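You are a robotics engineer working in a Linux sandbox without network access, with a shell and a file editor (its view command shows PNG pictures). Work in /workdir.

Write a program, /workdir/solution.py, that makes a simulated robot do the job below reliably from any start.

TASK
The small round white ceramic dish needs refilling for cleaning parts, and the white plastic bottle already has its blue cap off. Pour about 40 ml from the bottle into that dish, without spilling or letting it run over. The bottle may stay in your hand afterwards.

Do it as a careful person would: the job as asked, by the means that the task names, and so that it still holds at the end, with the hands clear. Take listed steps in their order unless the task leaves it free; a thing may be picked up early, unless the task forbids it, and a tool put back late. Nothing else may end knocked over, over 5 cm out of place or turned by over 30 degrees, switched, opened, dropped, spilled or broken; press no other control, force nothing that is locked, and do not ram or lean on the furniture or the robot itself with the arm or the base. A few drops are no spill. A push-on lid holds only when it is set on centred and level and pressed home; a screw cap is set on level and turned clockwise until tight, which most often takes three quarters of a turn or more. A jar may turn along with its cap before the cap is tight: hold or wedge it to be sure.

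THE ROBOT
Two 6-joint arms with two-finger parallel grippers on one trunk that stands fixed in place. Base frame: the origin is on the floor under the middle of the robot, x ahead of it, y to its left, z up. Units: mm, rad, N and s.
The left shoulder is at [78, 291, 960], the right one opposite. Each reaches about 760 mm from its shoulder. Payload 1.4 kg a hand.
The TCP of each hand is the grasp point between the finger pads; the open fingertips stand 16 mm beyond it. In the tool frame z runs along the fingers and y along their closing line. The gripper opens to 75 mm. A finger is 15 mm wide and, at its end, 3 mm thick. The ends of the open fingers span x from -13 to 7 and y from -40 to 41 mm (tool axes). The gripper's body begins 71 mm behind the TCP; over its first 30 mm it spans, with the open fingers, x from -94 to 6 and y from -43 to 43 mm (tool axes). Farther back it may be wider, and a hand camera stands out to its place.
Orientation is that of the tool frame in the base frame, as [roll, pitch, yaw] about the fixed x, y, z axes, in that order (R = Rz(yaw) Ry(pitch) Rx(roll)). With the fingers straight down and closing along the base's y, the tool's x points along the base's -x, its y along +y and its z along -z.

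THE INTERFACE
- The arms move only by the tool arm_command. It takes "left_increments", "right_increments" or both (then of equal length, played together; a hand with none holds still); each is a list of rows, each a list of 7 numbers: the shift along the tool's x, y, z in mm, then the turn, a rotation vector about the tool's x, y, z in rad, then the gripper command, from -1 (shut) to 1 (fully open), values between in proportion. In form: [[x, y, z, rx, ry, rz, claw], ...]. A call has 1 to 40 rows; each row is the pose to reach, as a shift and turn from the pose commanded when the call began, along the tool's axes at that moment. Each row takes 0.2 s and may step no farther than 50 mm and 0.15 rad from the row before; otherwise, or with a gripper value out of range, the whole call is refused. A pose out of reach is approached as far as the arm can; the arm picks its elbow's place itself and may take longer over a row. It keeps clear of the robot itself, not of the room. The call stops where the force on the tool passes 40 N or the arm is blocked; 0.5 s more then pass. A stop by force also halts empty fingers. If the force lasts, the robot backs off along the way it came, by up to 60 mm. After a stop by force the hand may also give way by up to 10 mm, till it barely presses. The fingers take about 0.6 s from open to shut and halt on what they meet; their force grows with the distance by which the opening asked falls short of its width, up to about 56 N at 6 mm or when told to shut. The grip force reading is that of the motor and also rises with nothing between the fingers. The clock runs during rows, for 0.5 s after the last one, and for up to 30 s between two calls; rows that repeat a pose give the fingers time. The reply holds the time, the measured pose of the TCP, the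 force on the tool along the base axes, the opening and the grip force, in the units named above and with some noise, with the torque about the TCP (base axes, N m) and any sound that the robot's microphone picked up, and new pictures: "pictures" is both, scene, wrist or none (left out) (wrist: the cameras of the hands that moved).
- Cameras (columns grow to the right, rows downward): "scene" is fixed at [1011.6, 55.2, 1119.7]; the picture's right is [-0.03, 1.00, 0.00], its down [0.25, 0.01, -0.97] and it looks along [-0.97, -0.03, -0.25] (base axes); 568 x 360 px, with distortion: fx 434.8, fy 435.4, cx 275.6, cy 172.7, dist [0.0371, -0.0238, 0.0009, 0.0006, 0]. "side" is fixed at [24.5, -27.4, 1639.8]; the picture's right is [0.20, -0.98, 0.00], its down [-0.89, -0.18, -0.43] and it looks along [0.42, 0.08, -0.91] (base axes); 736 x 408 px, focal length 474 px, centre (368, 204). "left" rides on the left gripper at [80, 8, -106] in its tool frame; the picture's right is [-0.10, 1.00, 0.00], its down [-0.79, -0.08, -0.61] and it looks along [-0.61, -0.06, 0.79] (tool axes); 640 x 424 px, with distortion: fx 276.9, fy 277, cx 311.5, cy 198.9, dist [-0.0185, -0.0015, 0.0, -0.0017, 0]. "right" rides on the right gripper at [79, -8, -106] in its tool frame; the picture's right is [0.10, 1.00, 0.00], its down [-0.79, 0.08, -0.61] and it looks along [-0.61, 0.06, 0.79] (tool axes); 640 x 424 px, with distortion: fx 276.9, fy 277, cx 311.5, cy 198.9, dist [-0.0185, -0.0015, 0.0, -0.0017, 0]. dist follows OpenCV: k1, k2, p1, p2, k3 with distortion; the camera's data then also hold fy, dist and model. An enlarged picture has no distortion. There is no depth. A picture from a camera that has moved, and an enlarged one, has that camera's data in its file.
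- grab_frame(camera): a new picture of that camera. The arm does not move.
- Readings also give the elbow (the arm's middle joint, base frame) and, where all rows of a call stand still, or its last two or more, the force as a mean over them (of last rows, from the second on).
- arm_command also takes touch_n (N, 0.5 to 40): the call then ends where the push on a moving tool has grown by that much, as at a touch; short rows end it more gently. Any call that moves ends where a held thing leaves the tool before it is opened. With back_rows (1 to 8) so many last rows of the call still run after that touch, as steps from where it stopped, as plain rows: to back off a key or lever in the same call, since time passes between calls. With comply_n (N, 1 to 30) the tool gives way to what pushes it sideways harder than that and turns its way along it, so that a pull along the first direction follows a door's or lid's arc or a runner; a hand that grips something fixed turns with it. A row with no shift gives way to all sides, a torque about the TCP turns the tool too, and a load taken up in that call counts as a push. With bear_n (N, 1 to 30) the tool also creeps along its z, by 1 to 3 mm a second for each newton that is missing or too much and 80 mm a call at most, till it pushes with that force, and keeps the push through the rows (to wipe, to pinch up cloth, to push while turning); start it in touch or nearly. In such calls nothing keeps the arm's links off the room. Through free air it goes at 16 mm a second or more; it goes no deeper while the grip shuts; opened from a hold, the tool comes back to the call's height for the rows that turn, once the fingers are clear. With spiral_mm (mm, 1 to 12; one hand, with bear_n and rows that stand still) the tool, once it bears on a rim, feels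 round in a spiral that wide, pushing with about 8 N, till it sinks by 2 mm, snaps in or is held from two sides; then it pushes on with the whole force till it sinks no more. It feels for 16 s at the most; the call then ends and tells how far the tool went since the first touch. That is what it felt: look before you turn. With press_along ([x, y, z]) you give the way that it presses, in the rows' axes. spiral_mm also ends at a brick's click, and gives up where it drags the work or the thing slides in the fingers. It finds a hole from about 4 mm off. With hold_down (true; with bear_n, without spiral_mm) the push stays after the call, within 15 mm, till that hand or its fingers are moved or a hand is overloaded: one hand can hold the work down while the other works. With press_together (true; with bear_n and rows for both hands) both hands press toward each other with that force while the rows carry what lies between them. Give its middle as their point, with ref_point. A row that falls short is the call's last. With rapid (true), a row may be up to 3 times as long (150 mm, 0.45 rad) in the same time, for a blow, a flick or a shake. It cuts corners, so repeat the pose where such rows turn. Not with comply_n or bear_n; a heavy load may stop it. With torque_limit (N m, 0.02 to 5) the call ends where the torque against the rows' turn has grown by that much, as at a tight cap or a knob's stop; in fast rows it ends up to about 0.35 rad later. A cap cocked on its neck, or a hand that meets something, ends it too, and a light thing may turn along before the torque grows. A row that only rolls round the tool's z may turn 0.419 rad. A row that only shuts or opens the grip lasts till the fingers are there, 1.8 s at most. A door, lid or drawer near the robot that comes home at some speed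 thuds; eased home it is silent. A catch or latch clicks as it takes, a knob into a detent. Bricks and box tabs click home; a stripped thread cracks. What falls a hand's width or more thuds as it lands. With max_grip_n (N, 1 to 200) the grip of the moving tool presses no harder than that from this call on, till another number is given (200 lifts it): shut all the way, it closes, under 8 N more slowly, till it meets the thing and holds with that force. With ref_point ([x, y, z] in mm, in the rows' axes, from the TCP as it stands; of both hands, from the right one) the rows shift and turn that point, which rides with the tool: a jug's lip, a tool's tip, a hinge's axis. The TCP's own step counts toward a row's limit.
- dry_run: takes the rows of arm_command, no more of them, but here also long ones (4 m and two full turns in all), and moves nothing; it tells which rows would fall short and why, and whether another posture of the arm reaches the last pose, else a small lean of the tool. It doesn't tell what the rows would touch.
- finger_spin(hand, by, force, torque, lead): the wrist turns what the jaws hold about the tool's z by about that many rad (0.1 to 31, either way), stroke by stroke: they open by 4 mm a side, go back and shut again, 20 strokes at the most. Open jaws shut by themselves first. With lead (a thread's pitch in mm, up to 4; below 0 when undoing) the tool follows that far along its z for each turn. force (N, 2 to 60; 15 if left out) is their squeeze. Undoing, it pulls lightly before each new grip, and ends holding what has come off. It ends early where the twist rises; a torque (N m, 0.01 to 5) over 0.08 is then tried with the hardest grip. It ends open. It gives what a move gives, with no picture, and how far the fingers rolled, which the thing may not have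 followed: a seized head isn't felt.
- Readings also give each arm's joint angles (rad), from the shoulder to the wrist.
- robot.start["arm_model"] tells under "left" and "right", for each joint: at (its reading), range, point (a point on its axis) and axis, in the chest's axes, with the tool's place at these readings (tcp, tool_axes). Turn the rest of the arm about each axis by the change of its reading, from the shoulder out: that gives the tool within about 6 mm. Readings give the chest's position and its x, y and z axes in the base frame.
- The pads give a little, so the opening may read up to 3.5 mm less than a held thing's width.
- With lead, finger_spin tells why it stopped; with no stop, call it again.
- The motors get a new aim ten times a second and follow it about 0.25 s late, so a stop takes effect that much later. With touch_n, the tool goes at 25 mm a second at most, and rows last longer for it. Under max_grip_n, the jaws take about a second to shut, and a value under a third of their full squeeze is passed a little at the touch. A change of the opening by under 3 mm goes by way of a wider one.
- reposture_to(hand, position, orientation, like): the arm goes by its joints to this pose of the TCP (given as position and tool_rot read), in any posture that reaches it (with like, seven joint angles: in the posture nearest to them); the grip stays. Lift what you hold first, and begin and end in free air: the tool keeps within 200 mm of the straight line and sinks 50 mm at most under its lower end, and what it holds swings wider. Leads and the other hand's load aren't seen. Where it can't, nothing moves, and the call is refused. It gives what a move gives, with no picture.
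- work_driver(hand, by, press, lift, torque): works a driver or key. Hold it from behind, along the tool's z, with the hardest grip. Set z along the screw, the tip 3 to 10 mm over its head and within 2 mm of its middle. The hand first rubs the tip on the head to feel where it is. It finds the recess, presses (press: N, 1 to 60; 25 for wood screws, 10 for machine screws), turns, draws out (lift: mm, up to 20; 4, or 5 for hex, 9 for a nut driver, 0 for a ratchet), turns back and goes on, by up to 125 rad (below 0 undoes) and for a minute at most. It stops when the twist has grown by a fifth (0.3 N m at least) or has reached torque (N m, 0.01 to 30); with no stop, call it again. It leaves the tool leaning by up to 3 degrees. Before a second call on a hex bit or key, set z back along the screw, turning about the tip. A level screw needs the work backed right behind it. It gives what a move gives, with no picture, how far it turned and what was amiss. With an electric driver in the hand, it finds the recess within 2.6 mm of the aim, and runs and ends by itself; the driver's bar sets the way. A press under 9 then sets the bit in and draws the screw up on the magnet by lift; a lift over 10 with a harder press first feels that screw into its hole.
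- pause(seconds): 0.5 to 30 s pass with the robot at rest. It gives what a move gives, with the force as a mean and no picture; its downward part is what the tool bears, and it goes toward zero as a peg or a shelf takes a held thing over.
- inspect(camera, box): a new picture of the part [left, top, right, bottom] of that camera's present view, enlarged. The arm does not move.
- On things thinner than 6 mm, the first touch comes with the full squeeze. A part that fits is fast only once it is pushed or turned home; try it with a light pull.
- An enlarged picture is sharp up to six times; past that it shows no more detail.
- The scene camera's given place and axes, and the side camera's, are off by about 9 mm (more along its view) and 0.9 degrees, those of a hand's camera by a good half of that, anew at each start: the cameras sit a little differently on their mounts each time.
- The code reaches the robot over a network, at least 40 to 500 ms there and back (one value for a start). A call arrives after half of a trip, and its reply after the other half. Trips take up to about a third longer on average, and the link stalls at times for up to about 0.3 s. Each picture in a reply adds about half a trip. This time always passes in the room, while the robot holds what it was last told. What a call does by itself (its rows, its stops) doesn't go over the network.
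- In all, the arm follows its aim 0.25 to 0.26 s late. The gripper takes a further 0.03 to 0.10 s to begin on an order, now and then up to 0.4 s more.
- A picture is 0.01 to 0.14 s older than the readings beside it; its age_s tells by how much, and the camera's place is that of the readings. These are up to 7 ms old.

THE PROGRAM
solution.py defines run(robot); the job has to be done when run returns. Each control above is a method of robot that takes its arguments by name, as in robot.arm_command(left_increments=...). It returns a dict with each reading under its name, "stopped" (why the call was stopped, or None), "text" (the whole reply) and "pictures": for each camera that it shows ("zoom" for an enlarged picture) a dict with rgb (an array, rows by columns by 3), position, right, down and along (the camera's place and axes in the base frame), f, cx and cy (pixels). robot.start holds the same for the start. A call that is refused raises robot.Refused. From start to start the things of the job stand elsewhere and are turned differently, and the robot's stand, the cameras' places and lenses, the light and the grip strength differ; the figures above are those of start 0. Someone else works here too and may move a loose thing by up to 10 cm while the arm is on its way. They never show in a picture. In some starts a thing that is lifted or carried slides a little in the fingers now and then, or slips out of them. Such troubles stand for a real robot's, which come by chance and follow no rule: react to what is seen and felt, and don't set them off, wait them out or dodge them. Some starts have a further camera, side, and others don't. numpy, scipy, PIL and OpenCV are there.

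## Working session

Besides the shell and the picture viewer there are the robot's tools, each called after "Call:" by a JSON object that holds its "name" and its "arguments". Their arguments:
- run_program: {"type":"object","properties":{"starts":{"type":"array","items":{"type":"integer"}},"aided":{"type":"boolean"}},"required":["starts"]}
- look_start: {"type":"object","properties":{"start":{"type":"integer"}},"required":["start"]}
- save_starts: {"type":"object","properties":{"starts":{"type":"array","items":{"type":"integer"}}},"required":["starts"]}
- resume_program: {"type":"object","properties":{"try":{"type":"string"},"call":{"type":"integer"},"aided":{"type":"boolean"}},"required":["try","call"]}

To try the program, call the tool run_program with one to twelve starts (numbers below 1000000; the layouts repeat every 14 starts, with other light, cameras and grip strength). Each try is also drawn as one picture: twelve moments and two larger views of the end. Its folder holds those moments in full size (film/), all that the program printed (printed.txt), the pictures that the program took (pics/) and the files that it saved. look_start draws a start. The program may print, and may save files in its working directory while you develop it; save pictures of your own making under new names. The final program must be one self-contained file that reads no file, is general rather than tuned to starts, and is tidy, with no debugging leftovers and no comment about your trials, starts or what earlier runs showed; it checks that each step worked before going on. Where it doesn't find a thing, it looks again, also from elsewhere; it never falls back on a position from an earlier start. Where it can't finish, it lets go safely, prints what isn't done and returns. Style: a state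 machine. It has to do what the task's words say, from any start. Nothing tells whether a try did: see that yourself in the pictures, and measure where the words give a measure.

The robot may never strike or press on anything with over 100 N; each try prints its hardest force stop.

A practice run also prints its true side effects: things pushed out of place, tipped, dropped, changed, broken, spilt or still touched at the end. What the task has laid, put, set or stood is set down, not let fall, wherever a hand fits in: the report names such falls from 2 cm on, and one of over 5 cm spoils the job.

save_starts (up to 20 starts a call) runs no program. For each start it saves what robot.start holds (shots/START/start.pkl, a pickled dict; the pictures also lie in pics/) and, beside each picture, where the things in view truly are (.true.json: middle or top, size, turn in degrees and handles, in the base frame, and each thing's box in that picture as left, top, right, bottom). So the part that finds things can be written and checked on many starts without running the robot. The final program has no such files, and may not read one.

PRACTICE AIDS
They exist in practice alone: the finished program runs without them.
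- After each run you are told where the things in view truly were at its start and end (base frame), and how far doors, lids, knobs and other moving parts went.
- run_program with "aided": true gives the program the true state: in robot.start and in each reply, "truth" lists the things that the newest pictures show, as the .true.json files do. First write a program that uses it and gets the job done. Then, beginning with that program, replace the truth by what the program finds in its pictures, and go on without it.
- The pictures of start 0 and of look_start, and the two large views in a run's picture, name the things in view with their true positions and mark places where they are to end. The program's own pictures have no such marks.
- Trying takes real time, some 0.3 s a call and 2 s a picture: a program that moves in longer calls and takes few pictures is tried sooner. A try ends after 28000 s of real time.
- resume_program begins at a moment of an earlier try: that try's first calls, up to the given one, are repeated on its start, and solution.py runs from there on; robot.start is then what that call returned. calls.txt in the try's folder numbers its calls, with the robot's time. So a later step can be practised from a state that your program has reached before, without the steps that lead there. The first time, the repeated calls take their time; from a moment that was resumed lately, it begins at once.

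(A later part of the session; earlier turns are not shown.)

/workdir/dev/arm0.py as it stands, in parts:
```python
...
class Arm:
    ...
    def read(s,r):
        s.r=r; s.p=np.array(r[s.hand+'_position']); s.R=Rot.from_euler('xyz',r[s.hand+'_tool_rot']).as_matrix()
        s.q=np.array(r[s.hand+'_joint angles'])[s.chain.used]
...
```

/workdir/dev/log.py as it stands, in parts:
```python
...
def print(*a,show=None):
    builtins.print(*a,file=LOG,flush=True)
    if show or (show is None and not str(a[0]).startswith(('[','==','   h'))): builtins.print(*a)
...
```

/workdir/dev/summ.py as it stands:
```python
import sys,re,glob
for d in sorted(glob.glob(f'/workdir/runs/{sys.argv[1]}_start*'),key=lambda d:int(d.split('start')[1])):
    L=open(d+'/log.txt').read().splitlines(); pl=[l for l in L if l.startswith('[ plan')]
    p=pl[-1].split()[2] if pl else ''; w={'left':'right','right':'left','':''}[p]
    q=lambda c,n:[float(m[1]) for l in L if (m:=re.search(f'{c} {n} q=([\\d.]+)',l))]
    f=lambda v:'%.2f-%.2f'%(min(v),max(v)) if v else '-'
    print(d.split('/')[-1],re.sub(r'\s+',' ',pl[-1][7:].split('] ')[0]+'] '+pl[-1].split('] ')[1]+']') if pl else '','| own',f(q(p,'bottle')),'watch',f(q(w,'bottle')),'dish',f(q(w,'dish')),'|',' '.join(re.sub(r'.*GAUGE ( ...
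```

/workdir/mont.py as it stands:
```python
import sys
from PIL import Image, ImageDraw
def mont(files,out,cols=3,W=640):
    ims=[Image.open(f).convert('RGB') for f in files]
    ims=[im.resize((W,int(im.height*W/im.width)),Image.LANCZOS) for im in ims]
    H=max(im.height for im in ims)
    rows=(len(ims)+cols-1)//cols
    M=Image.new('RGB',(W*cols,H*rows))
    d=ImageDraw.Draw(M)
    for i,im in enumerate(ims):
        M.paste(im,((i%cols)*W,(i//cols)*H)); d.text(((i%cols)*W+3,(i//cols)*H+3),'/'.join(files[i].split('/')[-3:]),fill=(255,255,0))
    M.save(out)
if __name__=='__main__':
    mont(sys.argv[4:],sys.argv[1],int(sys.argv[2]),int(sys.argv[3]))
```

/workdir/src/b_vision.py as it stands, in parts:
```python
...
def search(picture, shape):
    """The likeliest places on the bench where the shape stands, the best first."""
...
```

Call:
{"name": "run_program", "arguments": {"starts": [20,24,28,29,30,31,32,33,34,35,36,37], "aided": true}}

```text
start 20: the program ran to its end; ended at 267 s after 155 calls; force stops 0; side effects: none; picture: runs/019_start20/film.png
truly, at the start (base frame, mm): alcohol bottle middle [692.0, -28.0, 841.0], turned -62.0 degrees; cleaning dish middle [605.0, 30.0, 794.0], turned 166.0 degrees
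truly, at the end (base frame, mm): alcohol bottle middle [629.0, 98.0, 901.0], turned -103.0 degrees; cleaning dish middle [605.0, 30.0, 794.0], turned 166.0 degrees; alcohol bottle cap middle [650.0, 220.0, 787.0], turned 90.0 degrees; capacitor middle [871.0, -151.0, 790.0], turned -170.0 degrees; orange left-turning propeller middle [876.0, 100.0, 783.0], turned -171.0 degrees; orange right-turning propeller middle [861.0, -42.0, 783.0], turned -134.0 degrees; spare battery connector middle [913.0, -153.0, 784.0], turned 131.0 degrees; battery lead middle [926.0, -211.0, 790.0]; purple battery plug middle [939.0, -150.0, 784.0], turned 96.0 degrees; battery lead middle [934.0, -211.0, 790.0]; purple flight battery middle [920.0, -295.0, 795.0], turned -92.0 degrees; green left-turning propeller middle [965.0, 9.0, 783.0], turned 152.0 degrees; battery charger plug middle [852.0, -460.0, 828.0], turned 90.0 degrees; green right-turning propeller middle [1047.0, -87.0, 783.0], turned 115.0 degrees; white parts tray middle [1026.0, 224.0, 797.0], turned 92.0 degrees; battery checker middle [1045.0, -218.0, 793.0], turned 90.0 degrees
truly, parts that move: arm switch turns from -16 (shut) to 16 (open) degrees: -16 at the start, -16 to -16 on the way, -16 at the end; transmitter model wheel turns from 0 (shut) to 360 (open) degrees: -0 at the start, -0 to -0 on the way, -0 at the end; beeper switch turns from -16 (shut) to 16 (open) degrees: -16 at the start, -16 to -16 on the way, -16 at the end; throttle stick turns from -24 (shut) to 24 (open) degrees: -24 at the start, -24 to -24 on the way, -24 at the end
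Trouble in step grasp: the bottle is not between the fingers.
Trouble in step grasp: the bottle is not between the fingers.
Trouble in step grasp: the bottle is not between the fingers.
   SHORT left hand out of reach, approached as far as the arm can row 2 (row 2: the arm is stretched; short by 8.0 mm and 0.017 rad) [0.148, 1.283, 0.0, 0.333, 0.73, 0.613, -0.67] [0.119, 0.67, 0.0, 1.232, 0.311, 0.763, -1.302]
Trouble in step carry: the left arm stopped: out of reach.
Done: the dish holds about 42 ml.

start 24: the program ran to its end; ended at 95 s after 69 calls; force stops 0; side effects: none; picture: runs/019_start24/film.png
truly, at the start (base frame, mm): alcohol bottle middle [512.0, 82.0, 841.0], turned 130.0 degrees; cleaning dish middle [483.0, -110.0, 794.0], turned 115.0 degrees; alcohol bottle cap middle [450.0, 170.0, 787.0], turned 90.0 degrees
truly, at the end (base frame, mm): alcohol bottle middle [527.0, -49.0, 890.0], turned 82.0 degrees; cleaning dish middle [483.0, -110.0, 794.0], turned 115.0 degrees; capacitor middle [671.0, -201.0, 790.0], turned -170.0 degrees; orange right-turning propeller middle [661.0, -92.0, 783.0], turned -134.0 degrees; spare battery connector middle [713.0, -203.0, 784.0], turned 131.0 degrees; battery lead middle [726.0, -261.0, 790.0]; battery lead middle [734.0, -261.0, 790.0]; purple battery plug middle [739.0, -201.0, 784.0], turned 96.0 degrees; orange left-turning propeller middle [676.0, 50.0, 783.0], turned -171.0 degrees; purple standoff middle [755.0, -204.0, 783.0], turned 90.0 degrees; purple flight battery middle [720.0, -345.0, 795.0], turned -92.0 degrees; alcohol bottle cap middle [450.0, 170.0, 787.0], turned 90.0 degrees; green left-turning propeller middle [765.0, -41.0, 783.0], turned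 152.0 degrees; battery checker middle [845.0, -268.0, 793.0], turned 90.0 degrees; green right-turning propeller middle [847.0, -137.0, 783.0], turned 115.0 degrees; battery charger cord middle [735.0, -488.0, 802.0]
truly, parts that move: charger mode switch turns from -18 (shut) to 18 (open) degrees: -18 at the start, -18 to -18 on the way, -18 at the end; charge current dial turns from 0 (shut) to 120 (open) degrees: 0 at the start, 0 to 0 on the way, 0 at the end; charger start key slides from 0 (shut) to 2 (open) mm: -0 at the start, -0 to -0 on the way, -0 at the end
Done: the dish holds about 40 ml.

start 28: the program ran to its end; ended at 107 s after 67 calls; force stops 0; side effects: none; picture: runs/019_start28/film.png
truly, at the start (base frame, mm): alcohol bottle middle [325.0, 30.0, 841.0], turned 87.0 degrees; cleaning dish middle [492.0, 45.0, 794.0], turned -80.0 degrees; alcohol bottle cap middle [400.0, 170.0, 787.0], turned 90.0 degrees; orange right-turning propeller middle [611.0, -92.0, 783.0], turned -134.0 degrees; capacitor middle [621.0, -201.0, 790.0], turned -170.0 degrees; orange left-turning propeller middle [626.0, 50.0, 783.0], turned -171.0 degrees
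truly, at the end (base frame, mm): alcohol bottle middle [425.0, 9.0, 870.0], turned 152.0 degrees; cleaning dish middle [492.0, 45.0, 794.0], turned -80.0 degrees; alcohol bottle cap middle [400.0, 170.0, 787.0], turned 90.0 degrees; orange right-turning propeller middle [611.0, -92.0, 783.0], turned -134.0 degrees; orange left-turning propeller middle [626.0, 50.0, 783.0], turned -171.0 degrees; capacitor middle [621.0, -201.0, 790.0], turned -170.0 degrees; green left-turning propeller middle [715.0, -41.0, 783.0], turned 152.0 degrees; spare battery connector middle [663.0, -203.0, 784.0], turned 131.0 degrees; purple battery plug middle [689.0, -201.0, 784.0], turned 96.0 degrees; purple standoff middle [705.0, -204.0, 783.0], turned 90.0 degrees; arm switch middle [824.0, -29.0, 854.0], turned to -16.0 degrees (shut -16.0, open 16.0); battery lead middle [676.0, -261.0, 790.0]; battery lead middle [684.0, -261.0, 790.0]; transmitter model wheel middle [828.0, 29.0, 847.0], turned to -0.0 degrees (shut 0.0, open 360.0); beeper switch middle [818.0, 86.0, 854.0], turned to -16.0 degrees (shut -16.0, open 16.0); green right-turning propeller middle [797.0, -137.0, 783.0], turned 115.0 degrees
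truly, parts that move: arm switch turns from -16 (shut) to 16 (open) degrees: -16 at the start, -16 to -16 on the way, -16 at the end; transmitter model wheel turns from 0 (shut) to 360 (open) degrees: -0 at the start, -0 to -0 on the way, -0 at the end; beeper switch turns from -16 (shut) to 16 (open) degrees: -16 at the start, -16 to -16 on the way, -16 at the end
Done: the dish holds about 37 ml.

start 29: the program ran to its end; ended at 103 s after 68 calls; force stops 0; side effects: none; picture: runs/019_start29/film.png
truly, at the start (base frame, mm): alcohol bottle middle [500.0, 27.0, 841.0], turned 103.0 degrees; cleaning dish middle [408.0, -65.0, 794.0], turned 172.0 degrees; alcohol bottle cap middle [400.0, 170.0, 787.0], turned 90.0 degrees; capacitor middle [621.0, -201.0, 790.0], turned -170.0 degrees; orange right-turning propeller middle [611.0, -92.0, 783.0], turned -134.0 degrees; spare battery connector middle [663.0, -203.0, 784.0], turned 131.0 degrees
truly, at the end (base frame, mm): alcohol bottle middle [333.0, -73.0, 880.0], turned 110.0 degrees; cleaning dish middle [408.0, -65.0, 794.0], turned 172.0 degrees; capacitor middle [621.0, -201.0, 790.0], turned -170.0 degrees; alcohol bottle cap middle [400.0, 170.0, 787.0], turned 90.0 degrees; spare battery connector middle [663.0, -203.0, 784.0], turned 131.0 degrees; orange right-turning propeller middle [611.0, -92.0, 783.0], turned -134.0 degrees; battery lead middle [676.0, -261.0, 790.0]; battery lead middle [683.0, -261.0, 790.0]; purple battery plug middle [689.0, -201.0, 784.0], turned 96.0 degrees; purple flight battery middle [670.0, -345.0, 795.0], turned -92.0 degrees; purple standoff middle [705.0, -204.0, 783.0], turned 90.0 degrees; orange left-turning propeller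 middle [626.0, 50.0, 783.0], turned -171.0 degrees; battery charger plug middle [602.0, -510.0, 828.0], turned 90.0 degrees; green left-turning propeller middle [715.0, -42.0, 783.0], turned 152.0 degrees; battery checker middle [795.0, -268.0, 793.0], turned 90.0 degrees; green right-turning propeller middle [797.0, -137.0, 783.0], turned 115.0 degrees
truly, parts that move: transmitter model wheel turns from 0 (shut) to 360 (open) degrees: -0 at the start, -0 to -0 on the way, -0 at the end; beeper switch turns from -16 (shut) to 16 (open) degrees: -16 at the start, -16 to -16 on the way, -16 at the end
Done: the dish holds about 47 ml.

start 30: the program ran to its end; ended at 100 s after 70 calls; force stops 0; side effects: none; picture: runs/019_start30/film.png
truly, at the start (base frame, mm): alcohol bottle middle [477.0, 68.0, 841.0], turned 69.0 degrees; cleaning dish middle [504.0, -58.0, 794.0], turned 105.0 degrees; alcohol bottle cap middle [450.0, 170.0, 787.0], turned 90.0 degrees
truly, at the end (base frame, mm): alcohol bottle middle [571.0, -11.0, 890.0], turned 21.0 degrees; cleaning dish middle [504.0, -58.0, 794.0], turned 105.0 degrees; orange right-turning propeller middle [661.0, -92.0, 783.0], turned -134.0 degrees; capacitor middle [671.0, -201.0, 790.0], turned -170.0 degrees; orange left-turning propeller middle [676.0, 50.0, 783.0], turned -171.0 degrees; spare battery connector middle [713.0, -203.0, 784.0], turned 131.0 degrees; purple battery plug middle [739.0, -201.0, 784.0], turned 96.0 degrees; battery lead middle [726.0, -261.0, 790.0]; battery lead middle [733.0, -261.0, 790.0]; purple standoff middle [755.0, -204.0, 783.0], turned 90.0 degrees; green left-turning propeller middle [765.0, -42.0, 783.0], turned 152.0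 degrees; alcohol bottle cap middle [450.0, 170.0, 787.0], turned 90.0 degrees; purple flight battery middle [720.0, -345.0, 795.0], turned -92.0 degrees; arm switch middle [874.0, -30.0, 854.0], turned to -16.0 degrees (shut -16.0, open 16.0); transmitter model wheel middle [878.0, 28.0, 847.0], turned to -0.0 degrees (shut 0.0, open 360.0); green right-turning propeller middle [847.0, -137.0, 783.0], turned 115.0 degrees
truly, parts that move: charger start key slides from 0 (shut) to 2 (open) mm: -0 at the start, -0 to -0 on the way, -0 at the end; arm switch turns from -16 (shut) to 16 (open) degrees: -16 at the start, -16 to -16 on the way, -16 at the end; transmitter model wheel turns from 0 (shut) to 360 (open) degrees: -0 at the start, -0 to -0 on the way, -0 at the end
Done: the dish holds about 39 ml.

start 31: the program ran to its end; ended at 122 s after 86 calls; force stops 0; side effects: none; picture: runs/019_start31/film.png
truly, at the start (base frame, mm): alcohol bottle middle [473.0, 233.0, 841.0], turned 178.0 degrees; cleaning dish middle [431.0, 92.0, 794.0], turned 77.0 degrees; battery charger plug middle [602.0, -460.0, 828.0], turned 90.0 degrees; alcohol bottle cap middle [400.0, 220.0, 787.0], turned 90.0 degrees; capacitor middle [621.0, -151.0, 790.0], turned -170.0 degrees; purple flight battery middle [670.0, -295.0, 795.0], turned -92.0 degrees; battery lead middle [676.0, -211.0, 790.0]; battery lead middle [683.0, -211.0, 790.0]; spare battery connector middle [663.0, -153.0, 784.0], turned 131.0 degrees; battery charger cord middle [685.0, -438.0, 802.0]; soldering station plug middle [602.0, -560.0, 828.0], turned 90.0 degrees; purple battery plug middle [689.0, -151.0, 784.0], turned 96.0 degrees; purple standoff middle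 [705.0, -154.0, 783.0], turned 90.0 degrees; orange right-turning propeller middle [611.0, -42.0, 783.0], turned -134.0 degrees; soldering station cord middle [675.0, -559.0, 806.0]; battery charger middle [790.0, -350.0, 809.0], turned 90.0 degrees
truly, at the end (base frame, mm): alcohol bottle middle [373.0, 51.0, 902.0], turned -169.0 degrees; cleaning dish middle [431.0, 92.0, 794.0], turned 77.0 degrees; alcohol bottle cap middle [400.0, 220.0, 787.0], turned 90.0 degrees; orange right-turning propeller middle [611.0, -42.0, 783.0], turned -134.0 degrees; orange left-turning propeller middle [626.0, 100.0, 783.0], turned -171.0 degrees; capacitor middle [621.0, -151.0, 790.0], turned -170.0 degrees; green left-turning propeller middle [715.0, 8.0, 783.0], turned 152.0 degrees; spare battery connector middle [663.0, -153.0, 784.0], turned 131.0 degrees; purple battery plug middle [689.0, -151.0, 784.0], turned 96.0 degrees; purple standoff middle [705.0, -154.0, 783.0], turned 90.0 degrees; battery lead middle [676.0, -211.0, 790.0]; arm switch middle [824.0, 20.0, 854.0], turned to -16.0 degrees (shut -16.0, open 16.0); battery lead middle [683.0, -211.0, 790.0]; green right-turning propeller middle [797.0, -87.0, 783.0], turned 115.0 degrees; drone transmitter middle [844.0, 79.0, 799.0], turned 93.0 degrees; purple flight battery middle [670.0, -295.0, 795.0], turned -92.0 degrees
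truly, parts that move: arm switch turns from -16 (shut) to 16 (open) degrees: -16 at the start, -16 to -16 on the way, -16 at the end; transmitter model wheel turns from 0 (shut) to 360 (open) degrees: -0 at the start, -0 to -0 on the way, -0 at the end; beeper switch turns from -16 (shut) to 16 (open) degrees: -16 at the start, -16 to -16 on the way, -16 at the end
Done: the dish holds about 55 ml.

start 32: the program ran to its end; ended at 112 s after 70 calls; force stops 0; side effects: none; picture: runs/019_start32/film.png
truly, at the start (base frame, mm): alcohol bottle middle [475.0, 56.0, 841.0], turned 21.0 degrees; cleaning dish middle [461.0, -67.0, 794.0], turned 8.0 degrees; alcohol bottle cap middle [400.0, 120.0, 787.0], turned 90.0 degrees; orange right-turning propeller middle [611.0, -142.0, 783.0], turned -134.0 degrees; orange left-turning propeller middle [626.0, 0.0, 783.0], turned -171.0 degrees
truly, at the end (base frame, mm): alcohol bottle middle [382.0, -88.0, 874.0], turned 17.0 degrees; cleaning dish middle [461.0, -67.0, 794.0], turned 8.0 degrees; orange right-turning propeller middle [611.0, -142.0, 783.0], turned -134.0 degrees; capacitor middle [621.0, -251.0, 790.0], turned -170.0 degrees; alcohol bottle cap middle [400.0, 120.0, 787.0], turned 90.0 degrees; spare battery connector middle [663.0, -253.0, 784.0], turned 131.0 degrees; purple battery plug middle [689.0, -251.0, 784.0], turned 96.0 degrees; battery lead middle [676.0, -311.0, 790.0]; purple standoff middle [705.0, -254.0, 783.0], turned 90.0 degrees; battery lead middle [684.0, -311.0, 790.0]; orange left-turning propeller middle [626.0, 0.0, 783.0], turned -171.0 degrees; green left-turning propeller middle [715.0, -91.0, 783.0], turned 152.0 degrees; purple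 flight battery middle [670.0, -395.0, 795.0], turned -92.0 degrees; green right-turning propeller middle [797.0, -187.0, 783.0], turned 115.0 degrees; battery checker middle [795.0, -318.0, 793.0], turned 90.0 degrees; transmitter model wheel middle [828.0, -21.0, 847.0], turned to -0.0 degrees (shut 0.0, open 360.0)
truly, parts that move: transmitter model wheel turns from 0 (shut) to 360 (open) degrees: -0 at the start, -0 to -0 on the way, -0 at the end; arm switch turns from -16 (shut) to 16 (open) degrees: -16 at the start, -16 to -16 on the way, -16 at the end; beeper switch turns from -16 (shut) to 16 (open) degrees: -16 at the start, -16 to -16 on the way, -16 at the end
Done: the dish holds about 41 ml.

start 33: the program ran to its end; ended at 98 s after 69 calls; force stops 0; side effects: none; picture: runs/019_start33/film.png
truly, at the start (base frame, mm): alcohol bottle middle [318.0, 108.0, 841.0], turned -60.0 degrees; cleaning dish middle [429.0, -127.0, 794.0], turned -127.0 degrees; alcohol bottle cap middle [400.0, 220.0, 787.0], turned 90.0 degrees; capacitor middle [621.0, -151.0, 790.0], turned -170.0 degrees; orange right-turning propeller middle [611.0, -42.0, 783.0], turned -134.0 degrees; spare battery connector middle [663.0, -153.0, 784.0], turned 131.0 degrees; battery lead middle [676.0, -211.0, 790.0]; orange left-turning propeller middle [626.0, 100.0, 783.0], turned -171.0 degrees; battery lead middle [683.0, -211.0, 790.0]; purple battery plug middle [689.0, -151.0, 784.0], turned 96.0 degrees
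truly, at the end (base frame, mm): alcohol bottle middle [355.0, -103.0, 889.0], turned -106.0 degrees; cleaning dish middle [429.0, -127.0, 794.0], turned -127.0 degrees; orange right-turning propeller middle [611.0, -42.0, 783.0], turned -134.0 degrees; orange left-turning propeller middle [626.0, 100.0, 783.0], turned -171.0 degrees; capacitor middle [621.0, -151.0, 790.0], turned -170.0 degrees; spare battery connector middle [663.0, -153.0, 784.0], turned 131.0 degrees; green left-turning propeller middle [715.0, 8.0, 783.0], turned 152.0 degrees; purple battery plug middle [689.0, -151.0, 784.0], turned 96.0 degrees; purple standoff middle [705.0, -154.0, 783.0], turned 90.0 degrees; battery lead middle [676.0, -211.0, 790.0]; battery lead middle [683.0, -211.0, 790.0]; alcohol bottle cap middle [400.0, 220.0, 787.0], turned 90.0 degrees; green right-turning propeller middle [797.0, -87.0, 783.0], turned 115.0 degrees; transmitter model wheel middle [828.0, 78.0, 847.0], turned to -0.0 degrees (shut 0.0, open 360.0); purple flight battery middle [670.0, -295.0, 795.0], turned -92.0 degrees; drone transmitter middle [844.0, 79.0, 799.0], turned 93.0 degrees
truly, parts that move: transmitter model wheel turns from 0 (shut) to 360 (open) degrees: -0 at the start, -0 to -0 on the way, -0 at the end; yaw stick turns from 0 (shut) to 22 (open) degrees: -0 at the start, -0 to -0 on the way, -0 at the end; arm switch turns from -16 (shut) to 16 (open) degrees: -16 at the start, -16 to -16 on the way, -16 at the end; beeper switch turns from -16 (shut) to 16 (open) degrees: -16 at the start, -16 to -16 on the way, -16 at the end
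Done: the dish holds about 40 ml.

start 34: the program ran to its end; ended at 100 s after 67 calls; force stops 0; side effects: none; picture: runs/019_start34/film.png
truly, at the start (base frame, mm): alcohol bottle middle [692.0, -28.0, 841.0], turned -62.0 degrees; cleaning dish middle [605.0, 30.0, 794.0], turned 166.0 degrees
truly, at the end (base frame, mm): alcohol bottle middle [640.0, -32.0, 897.0], turned -26.0 degrees; cleaning dish middle [605.0, 30.0, 794.0], turned 166.0 degrees; alcohol bottle cap middle [650.0, 220.0, 787.0], turned 90.0 degrees; orange right-turning propeller middle [861.0, -42.0, 783.0], turned -134.0 degrees; capacitor middle [871.0, -151.0, 790.0], turned -170.0 degrees; orange left-turning propeller middle [876.0, 100.0, 783.0], turned -171.0 degrees; spare battery connector middle [913.0, -153.0, 784.0], turned 131.0 degrees; purple battery plug middle [939.0, -151.0, 784.0], turned 96.0 degrees; battery lead middle [926.0, -211.0, 790.0]; green left-turning propeller middle [965.0, 8.0, 783.0], turned 152.0 degrees; purple standoff middle [955.0, -154.0, 783.0], turned 90.0 degrees; battery lead middle [933.0, -211.0, 790.0]; purple flight battery middle [920.0, -295.0, 795.0], turned -92.0 degrees; white parts tray middle [1026.0, 224.0, 797.0], turned 92.0 degrees; green right-turning propeller middle [1047.0, -87.0, 783.0], turned 115.0 degrees; arm switch middle [1074.0, 20.0, 854.0], turned to -16.0 degrees (shut -16.0, open 16.0)
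truly, parts that move: arm switch turns from -16 (shut) to 16 (open) degrees: -16 at the start, -16 to -16 on the way, -16 at the end; transmitter model wheel turns from 0 (shut) to 360 (open) degrees: -0 at the start, -0 to -0 on the way, -0 at the end
Done: the dish holds about 39 ml.

start 35: the program ran to its end; ended at 98 s after 68 calls; force stops 0; side effects: none; picture: runs/019_start35/film.png
truly, at the start (base frame, mm): alcohol bottle middle [395.0, 59.0, 841.0], turned 139.0 degrees; cleaning dish middle [460.0, -60.0, 794.0], turned 13.0 degrees; alcohol bottle cap middle [450.0, 170.0, 787.0], turned 90.0 degrees
truly, at the end (base frame, mm): alcohol bottle middle [376.0, -85.0, 880.0], turned 159.0 degrees; cleaning dish middle [460.0, -60.0, 794.0], turned 13.0 degrees; capacitor middle [671.0, -201.0, 790.0], turned -170.0 degrees; orange right-turning propeller middle [661.0, -92.0, 783.0], turned -134.0 degrees; spare battery connector middle [713.0, -203.0, 784.0], turned 131.0 degrees; alcohol bottle cap middle [450.0, 170.0, 787.0], turned 90.0 degrees; purple battery plug middle [739.0, -201.0, 784.0], turned 96.0 degrees; battery lead middle [726.0, -261.0, 790.0]; battery lead middle [734.0, -261.0, 790.0]; purple flight battery middle [720.0, -345.0, 795.0], turned -92.0 degrees; orange left-turning propeller middle [676.0, 50.0, 783.0], turned -171.0 degrees; battery charger plug middle [652.0, -510.0, 828.0], turned 90.0 degrees; battery charger cord middle [735.0, -488.0, 802.0]; beeper switch middle [868.0, 86.0, 854.0], turned to -16.0 degrees (shut -16.0, open 16.0)
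truly, parts that move: beeper switch turns from -16 (shut) to 16 (open) degrees: -16 at the start, -16 to -16 on the way, -16 at the end; transmitter model wheel turns from 0 (shut) to 360 (open) degrees: -0 at the start, -0 to -0 on the way, -0 at the end; arm switch turns from -16 (shut) to 16 (open) degrees: -16 at the start, -16 to -16 on the way, -16 at the end
Done: the dish holds about 39 ml.

start 36: the program ran to its end; ended at 122 s after 69 calls; force stops 0; side effects: none; picture: runs/019_start36/film.png
truly, at the start (base frame, mm): alcohol bottle middle [363.0, -67.0, 841.0], turned -128.0 degrees; cleaning dish middle [372.0, -213.0, 794.0], turned -55.0 degrees; alcohol bottle cap middle [400.0, 120.0, 787.0], turned 90.0 degrees; capacitor middle [621.0, -251.0, 790.0], turned -170.0 degrees; orange right-turning propeller middle [611.0, -142.0, 783.0], turned -134.0 degrees; spare battery connector middle [663.0, -253.0, 784.0], turned 131.0 degrees; battery lead middle [676.0, -311.0, 790.0]
truly, at the end (base frame, mm): alcohol bottle middle [299.0, -180.0, 890.0], turned 162.0 degrees; cleaning dish middle [372.0, -213.0, 794.0], turned -55.0 degrees; alcohol bottle cap middle [400.0, 120.0, 787.0], turned 90.0 degrees; orange left-turning propeller middle [626.0, 0.0, 783.0], turned -171.0 degrees; orange right-turning propeller middle [611.0, -142.0, 783.0], turned -134.0 degrees; capacitor middle [621.0, -251.0, 790.0], turned -170.0 degrees; green left-turning propeller middle [715.0, -92.0, 783.0], turned 152.0 degrees; spare battery connector middle [663.0, -253.0, 784.0], turned 131.0 degrees; purple battery plug middle [689.0, -251.0, 784.0], turned 96.0 degrees; battery lead middle [676.0, -311.0, 790.0];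 battery lead middle [683.0, -311.0, 790.0]; purple standoff middle [705.0, -254.0, 783.0], turned 90.0 degrees; purple flight battery middle [670.0, -395.0, 795.0], turned -92.0 degrees; white parts tray middle [776.0, 124.0, 797.0], turned 92.0 degrees
truly, parts that move: transmitter model wheel turns from 0 (shut) to 360 (open) degrees: -0 at the start, -0 to -0 on the way, -0 at the end; arm switch turns from -16 (shut) to 16 (open) degrees: -16 at the start, -16 to -16 on the way, -16 at the end; beeper switch turns from -16 (shut) to 16 (open) degrees: -16 at the start, -16 to -16 on the way, -16 at the end
Done: the dish holds about 38 ml.

start 37: the program ran to its end; ended at 90 s after 69 calls; force stops 0; side effects: none; picture: runs/019_start37/film.png
truly, at the start (base frame, mm): alcohol bottle middle [437.0, -72.0, 841.0], turned 93.0 degrees; cleaning dish middle [420.0, -224.0, 794.0], turned 159.0 degrees; alcohol bottle cap middle [400.0, 120.0, 787.0], turned 90.0 degrees; capacitor middle [621.0, -251.0, 790.0], turned -170.0 degrees; orange right-turning propeller middle [611.0, -142.0, 783.0], turned -134.0 degrees; spare battery connector middle [663.0, -253.0, 784.0], turned 131.0 degrees; battery lead middle [676.0, -311.0, 790.0]; battery lead middle [684.0, -311.0, 790.0]
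truly, at the end (base frame, mm): alcohol bottle middle [346.0, -192.0, 869.0], turned 61.0 degrees; cleaning dish middle [420.0, -224.0, 794.0], turned 159.0 degrees; orange left-turning propeller middle [626.0, 0.0, 783.0], turned -171.0 degrees; orange right-turning propeller middle [611.0, -142.0, 783.0], turned -134.0 degrees; alcohol bottle cap middle [400.0, 120.0, 787.0], turned 90.0 degrees; capacitor middle [621.0, -251.0, 790.0], turned -170.0 degrees; green left-turning propeller middle [715.0, -91.0, 783.0], turned 152.0 degrees; spare battery connector middle [663.0, -253.0, 784.0], turned 131.0 degrees; purple battery plug middle [689.0, -251.0, 784.0], turned 96.0 degrees; transmitter model wheel middle [828.0, -21.0, 847.0], turned to -0.0 degrees (shut 0.0, open 360.0); battery lead middle [676.0, -311.0, 790.0]; battery lead middle [684.0, -311.0, 790.0]; purple standoff middle [705.0, -254.0, 783.0], turned 90.0 degrees; white parts tray middle [776.0, 124.0, 797.0], turned 92.0 degrees; purple flight battery middle [670.0, -395.0, 795.0], turned -92.0 degrees; drone transmitter middle [844.0, -20.0, 799.0], turned 93.0 degrees
truly, parts that move: transmitter model wheel turns from 0 (shut) to 360 (open) degrees: -0 at the start, -0 to -0 on the way, -0 at the end; beeper switch turns from -16 (shut) to 16 (open) degrees: -16 at the start, -16 to -16 on the way, -16 at the end; arm switch turns from -16 (shut) to 16 (open) degrees: -16 at the start, -16 to -16 on the way, -16 at the end
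Done: the dish holds about 37 ml.
```

```bash
cd /workdir; python3 dev/summ.py 019
```

```text
019_start20 left -1.83 grasp None pour [-115.9 60. ] 13.1 [ 0.2 0.9 1. 0.4 0.9 -1.1]] | own 0.46-0.78 watch 0.45-0.86 dish 0.78-0.96 | 27.4(0.088)@86.8 42.2(0.094)@89.2
019_start24 left -1.44 grasp [-25. 30.] pour [-133.3 60. ] | own 0.52-0.86 watch 0.81-0.89 dish 0.88-0.94 | 24.6(0.101)@86.8 40.3(0.105)@89.8
019_start28 left -1.11 grasp [-76. 30.] pour [ 28.7 -40. ] | own 0.55-0.88 watch 0.80-0.84 dish 0.83-0.88 | 20.2(0.075)@86.8 37.2(0.065)@90.6
019_start29 left -1.04 grasp [-33.1 30. ] pour [ 11.8 -40. ] | own 0.62-0.89 watch 0.79-0.83 dish 0.79-0.91 | 22.4(0.077)@86.8 46.6(0.072)@90.2
019_start30 left -1.45 grasp [-28.9 30. ] pour [-144. 60.] | own 0.47-0.85 watch 0.17-0.89 dish 0.89-0.94 | 24.3(0.109)@86.8 38.7(0.106)@89.8
019_start31 left -1.30 grasp [ 2.7 30. ] pour [ 32.7 -20. ] | own 0.61-0.83 watch 0.54-0.90 dish 0.87-0.93 | 22.0(0.073)@86.8 34.3(0.076)@90.3 54.8(0.075)@91.3
019_start32 left -1.08 grasp [-30.9 30. ] pour [ 17.2 -50. ] | own 0.56-0.83 watch 0.83-0.89 dish 0.88-0.96 | 23.3(0.084)@86.8 41.3(0.083)@90.0
019_start33 right -0.63 grasp [57.2 30. ] pour [-20. 30.] | own 0.55-0.84 watch 0.77-0.89 dish 0.75-0.95 | 17.0(0.082)@86.8 39.7(0.08)@91.2
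019_start34 right -2.37 grasp [23.2 23. ] pour [121. -60.] | own 0.58-0.84 watch 0.73-0.81 dish 0.92-0.97 | 27.1(0.071)@86.8 38.7(0.07)@89.3
019_start35 left -0.90 grasp [-55.2 30. ] pour [ 18. -50.] | own 0.62-0.91 watch 0.80-0.85 dish 0.89-0.96 | 22.7(0.1)@86.8 39.1(0.097)@90.1
019_start36 right -1.23 grasp [58.7 30. ] pour [-27.9 20. ] | own 0.52-0.90 watch 0.95-1.00 dish 0.83-0.99 | 32.1(0.049)@86.8 38.1(0.048)@88.3
019_start37 right -1.11 grasp [33.7 30. ] pour [-30.4 20. ] | own 0.60-0.87 watch 0.77-1.00 dish 0.81-0.94 | 23.3(0.06)@86.8 37.2(0.056)@90.0
```

```bash
cd /workdir; f(){ sed -E 's/ +/ /g' | grep -v "^== \(check_hold\|align\)" | grep -v "dish q" | cut -c1-135; }; echo 31; sed -n '/== pour/,$p' runs/019_start31/log.txt | f; echo 29; sed -n '/== pour/,$p' runs/019_start29/log.txt | f;  echo 20; head -42 runs/019_start20/log.txt | f | grep -v scene; grep -B3 -A3 "q=0.17" runs/019_start30/log.txt | f
```

```text
31
== pour [36 54s]
[38 56s] left bottle q=0.70 mid [384.4 64.1 860. ] d [-0.2 0.1 -0.2] tilt 66.3 dax 0.2 | [383, 66, 858] 65
 hold [ 4.1 0. 69.4] [-0.4 31. -0.1] 42.3
[41 56s] right bottle q=0.90 mid [382.3 58.3 860. ] d [-0.5 -1.7 0.3] tilt 64.0 dax 1.4 | [383, 66, 858] 65
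[43 59s] left bottle q=0.72 mid [383.4 64.4 844.9] d [ 0.1 -0.3 0.1] tilt 74.4 dax 0.1 | [382, 66, 843] 73
 hold [ 4.1 0.4 69.5] [-0.4 30.9 -0.1] 42.3
[46 59s] right bottle q=0.76 mid [373.6 65.2 838.5] d [-8.4 6.4 -6.6] tilt 73.6 dax 4.4 | [382, 66, 843] 73
== gauge [49 71s]
[ GAUGE 22.0 ml [0.073, 10.6] at 86.8
== pour [52 74s]
[54 76s] left bottle q=0.68 mid [394.1 59.5 866.4] d [ 0.1 0.2 -0. ] tilt 65.8 dax 0.2 | [393, 61, 864] 65
 hold [ 4.1 0.2 69.3] [-0.3 31.1 -0.1] 42.5
[57 76s] right bottle q=0.89 mid [392. 54.1 866.1] d [ 8.7 -6. 6. ] tilt 63.6 dax 4.1 | [393, 61, 864] 65
[59 79s] left bottle q=0.71 mid [383.3 62.4 845.4] d [-0.1 -0.1 0.2] tilt 74.0 dax 0.1 | [382, 64, 843] 73
 hold [ 4.4 0.3 69.3] [-0.3 31.1 -0.1] 42.5
[62 79s] right bottle q=0.81 mid [373.2 64.1 838.4] d [-8.6 5.1 -7. ] tilt 73.8 dax 4.9 | [382, 64, 843] 73
== gauge [65 92s]
[ GAUGE 34.3 ml [0.076, 14.5] at 90.3
== pour [68 95s]
[70 97s] left bottle q=0.68 mid [393.4 58.3 868.2] d [ 0.1 -0.1 0. ] tilt 65.2 dax 0.1 | [392, 60, 866] 64
 hold [ 4.3 0.4 69.3] [-0.2 31.1 -0.1] 42.5
[73 97s] right bottle q=0.54 mid [373.3 66.4 853.9] d [-10.1 6.7 -5.9] tilt 63.6 dax 3.3 | [392, 60, 866] 64
[74 97s] right bottle q=0.89 mid [391.5 53.2 867.5] d [ 8.1 -6.6 7.7] tilt 63.1 dax 4.8 | [392, 60, 866] 64
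[76 100s] left bottle q=0.72 mid [384. 61.4 845.3] d [-0.1 -0.3 0. ] tilt 74.2 dax 0.1 | [382, 63, 843] 73
 hold [ 4.3 0.7 69.5] [-0.2 31.1 -0.1] 42.5
[79 100s] right bottle q=0.82 mid [373.3 61.1 838. ] d [-8.7 2.4 -6.9] tilt 71.1 dax 1.6 | [382, 63, 843] 73
== gauge [82 113s]
[ GAUGE 54.8 ml [0.075, 21.0] at 91.3
== finish [85 117s]
Done: the dish holds about 55 ml.
29
== pour [35 56s]
[37 59s] left bottle q=0.67 mid [355.6 -85.1 865.6] d [ 0.1 -0.2 0.1] tilt 63.3 dax 0.3 | [357, -76, 860] 64
 hold [ 5.2 0.5 71.2] [ 0.3 33.9 0.1] 42.0
[40 59s] right bottle q=0.81 mid [356.7 -77.1 860.1] d [ 1.3 -1. 0.1] tilt 65.1 dax 0.2 | [357, -76, 860] 64
[42 62s] left bottle q=0.66 mid [353.9 -85.6 850.1] d [-0. -0.1 0. ] tilt 69.7 dax 0.1 | [356, -77, 846] 71
 hold [ 5.1 0.6 71.2] [ 0.4 33.9 0.1] 42.0
[45 62s] right bottle q=0.81 mid [355.6 -77.3 845.1] d [ 1.8 -1.1 0.3] tilt 71.8 dax 0.2 | [356, -77, 846] 71
== gauge [48 73s]
[ GAUGE 22.4 ml [0.077, 10.7] at 86.8
== pour [51 77s]
[53 79s] left bottle q=0.67 mid [352.9 -83.1 864.8] d [ 0.2 0.2 -0.5] tilt 63.3 dax 0.2 | [355, -74, 860] 65
 hold [ 4.8 0.1 71.3] [ 0.4 34.1 0.1] 41.6
[56 79s] right bottle q=0.79 mid [354.4 -74.1 859.5] d [-1. 1.4 -0.1] tilt 65.7 dax 0.9 | [355, -74, 860] 65
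[58 81s] left bottle q=0.66 mid [352.2 -86.1 851.5] d [-0.3 -0.1 0.3] tilt 69.2 dax 0.1 | [354, -77, 847] 71
 hold [ 5.1 0.4 71.5] [ 0.3 34. 0.1] 41.6
[61 81s] right bottle q=0.82 mid [353.3 -79. 847.3] d [-0.2 -2.9 1.9] tilt 69.7 dax 3.6 | [354, -77, 847] 71
== gauge [64 94s]
[ GAUGE 46.6 ml [0.072, 18.4] at 90.2
== finish [67 98s]
Done: the dish holds about 47 ml.
20
[ mount left [ 0.8 -6.1 2.1]
[ mount right [ 3.8 -4.1 -1. ]
== look [2 0s]
== choose [6 0s]
[ plan right -1.57 grasp [24.2 30. ] pour [122.4 -60. ] 14.5 [ 0.1 0.8 1.1 0.6 0.6 -1.7]
== watch [6 0s]
== reach [9 24s]
[12 28s] right bottle q=0.86 mid [693.2 -35.1 827.9] d [ 19. -11.3 -13.4] tilt 4.0 dax 4.0 | [692, -28, 841] 0
[16 33s] right bottle q=0.68 mid [698.9 -31.7 828. ] d [5.7 3.4 0.1] tilt 2.9 dax 1.1 | [692, -28, 841] 0
[19 35s] right bottle q=0.52 mid [700.4 -29.7 830.3] d [1.5 2. 2.3] tilt 3.8 dax 0.9 | [692, -28, 841] 0
== grasp [22 40s]
[23 40s] right bottle q=0.54 mid [702.9 -25.2 833.3] d [2.6 4.5 3. ] tilt 1.1 dax 2.8 | [692, -28, 841] 0
Trouble in step grasp: the bottle is not between the fingers.
== recover [23 40s]
== withdraw [23 40s]
== look [27 54s]
== choose [31 54s]
[ plan right -1.57 grasp [24.2 30. ] pour [122.4 -60. ] 14.5 [ 0.1 0.8 1.1 0.6 0.6 -1.7]
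== watch [31 54s]
== reach [34 70s]
[37 74s] right bottle q=0.85 mid [693.4 -35.3 827.6] d [ 19.2 -11.4 -13.7] tilt 4.0 dax 4.0 | [692, -28, 841] 0
[41 79s] right bottle q=0.59 mid [699.3 -31.7 829.8] d [5.9 3.6 2.2] tilt 7.7 dax 3.7 | [692, -28, 841] 0
[44 81s] right bottle q=0.50 mid [699.7 -28.5 831.6] d [0.4 3.2 1.9] tilt 4.7 dax 3.0 | [692, -28, 841] 0
== grasp [47 85s]
[48 85s] right bottle q=0.53 mid [703.9 -24.6 834.1] d [4.1 3.9 2.4] tilt 2.1 dax 2.6 | [692, -28, 841] 0
Trouble in step grasp: the bottle is not between the fingers.
== recover [48 85s]
== withdraw [48 85s]
== look [52 100s]
== choose [56 100s]
[ plan right -1.57 grasp [24.2 30. ] pour [122.4 -60. ] 14.5 [ 0.1 0.8 1.1 0.6 0.6 -1.7]
== watch [56 100s]
== reach [59 123s]
[38 58s] left bottle q=0.49 mid [552. -32.4 879.4] d [ 2. -1.9 -2.1] tilt 64.3 dax 1.9 | [550, -28, 879] 66
 hold [ 1.9 -0.7 76.3] [ 0. 33.4 0. ] 41.7
[41 58s] right bottle q=0.17 mid [541.7 -34.7 873.4] d [-7. -7. 15.4] tilt 63.0 dax 3.4 | [550, -28, 879] 66
[42 58s] right bottle q=0.78 mid [550. -27.8 879.1] d [ 1.3 -0.1 21.1] tilt 65.9 dax 3.2 | [550, -28, 879] 66
```

```bash
cd /workdir; cat > dev/holds.py <<'E'
import sys,re,glob
for d in sorted(glob.glob(f'/workdir/runs/{sys.argv[1]}_start*'),key=lambda d:int(d.split('start')[1])):
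    L=open(d+'/log.txt').read().splitlines(); out=[]
    for a,l in zip(L,L[1:]):
        if l.startswith('   hold'):
            v=[float(x) for x in re.findall(r'-?[\d.]+',l)]; q=re.search(r'q=([\d.]+)',a)
            out.append('%.0f,%.1f,%.1f(%s)'%(v[0],v[2],v[4],q[1][2:] if q else ''))
    print(d.split('/')[-1],*out)
E
python3 dev/holds.py 015; python3 dev/holds.py 019;  python3 mont.py /tmp/m2.png 3 640 runs/019_start31/o041.jpg runs/019_start31/o046.jpg runs/019_start29/o061.jpg runs/019_start20/o019.jpg runs/019_start20/o023.jpg runs/019_start30/o038.jpg
```

```text
015_start20
015_start21 3,67.5,28.6(61) 3,68.1,28.2(64) 3,68.5,27.8(61) 3,68.2,27.9(66) 3,67.9,27.8(64) 3,68.0,28.0(64)
015_start22 6,70.6,34.5(64) 6,71.3,34.1(68) 7,71.1,34.3(72) 7,71.1,34.5(73) 6,71.2,34.4(74) 6,71.3,34.8(75)
015_start23 7,72.9,33.1(63) 8,73.2,34.0(71) 8,73.1,33.8(73) 8,73.7,33.6(75) 9,72.6,35.1(73) 9,73.3,35.2(74)
015_start24 5,71.8,29.5(65) 6,72.9,30.7(72) 6,73.1,30.3(77) 6,73.1,30.6(85) 6,73.4,30.6(85)
015_start25 2,67.1,31.1(62) 2,68.6,32.2(67) 3,68.6,32.8(65) -0,69.7,31.3(47) -0,69.7,31.3(38)
015_start26 7,71.8,32.2(67) 7,71.5,32.0(67) 6,71.4,31.7(67) 7,71.6,31.8(70) 7,71.6,31.7(69) 6,71.3,31.7(69)
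015_start27 3,67.4,29.4(51) 4,68.0,31.3(65) 4,68.3,31.3(68) 4,68.7,31.2(61) 4,68.6,31.5(60)
019_start20 4,76.8,24.0(56) 12,76.2,32.6(55) 13,76.1,32.4(51) 8,77.3,28.2(46) 12,76.5,31.0(56) 8,77.5,28.3(50)
019_start24 4,70.0,30.1(61) 5,71.0,31.9(69) 1,72.1,28.3(52) 5,71.4,32.0(74) 1,72.5,28.1(56) 5,71.7,31.8(74)
019_start28 3,70.9,30.7(65) 4,71.0,31.1(55) 4,71.2,30.8(58) 4,71.2,30.8(68) 4,70.9,31.0(65) 4,71.0,30.9(67)
019_start29 4,70.0,30.3(62) 5,71.3,34.1(63) 5,71.2,33.9(67) 5,71.2,33.9(66) 5,71.3,34.1(67) 5,71.5,34.0(66)
019_start30 3,68.0,30.4(58) 6,74.8,35.3(74) 2,76.3,33.4(49) 5,74.7,35.0(75) 3,76.1,34.6(47) 5,74.9,35.2(70)
019_start31 4,68.8,30.6(64) 4,69.2,30.8(61) 4,69.4,31.0(70) 4,69.5,30.9(72) 4,69.3,31.1(68) 4,69.3,31.1(71) 4,69.3,31.1(68) 4,69.5,31.1(72)
019_start32 4,68.5,29.9(62) 6,69.1,31.3(66) 6,70.0,31.3(69) 6,69.6,31.7(71) 6,69.3,31.3(68) 6,69.4,31.6(71)
019_start33 4,68.3,33.9(58) 4,68.6,34.3(60) 4,68.3,34.0(61) 4,68.5,33.7(60) 4,68.4,34.0(60) 4,68.3,33.6(58)
019_start34 4,74.5,27.5(68) 3,74.9,27.3(67) 4,74.8,27.3(69) 3,74.6,27.1(60) 3,74.7,27.1(69) 3,74.5,27.0(62)
019_start35 4,68.7,28.9(62) 5,68.7,28.7(64) 4,68.7,28.2(65) 4,69.1,28.4(64) 4,68.6,28.2(64) 4,69.1,28.4(63)
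019_start36 4,68.4,33.5(61) 6,68.1,33.9(65) 6,68.1,34.1(67) 6,68.5,34.2(70) 6,68.3,34.4(69) 6,68.2,34.3(69)
019_start37 7,72.3,32.2(63) 10,72.4,33.6(61) 10,72.2,33.6(60) 10,72.1,33.6(66) 10,72.4,33.8(63) 10,71.9,33.7(67)
```

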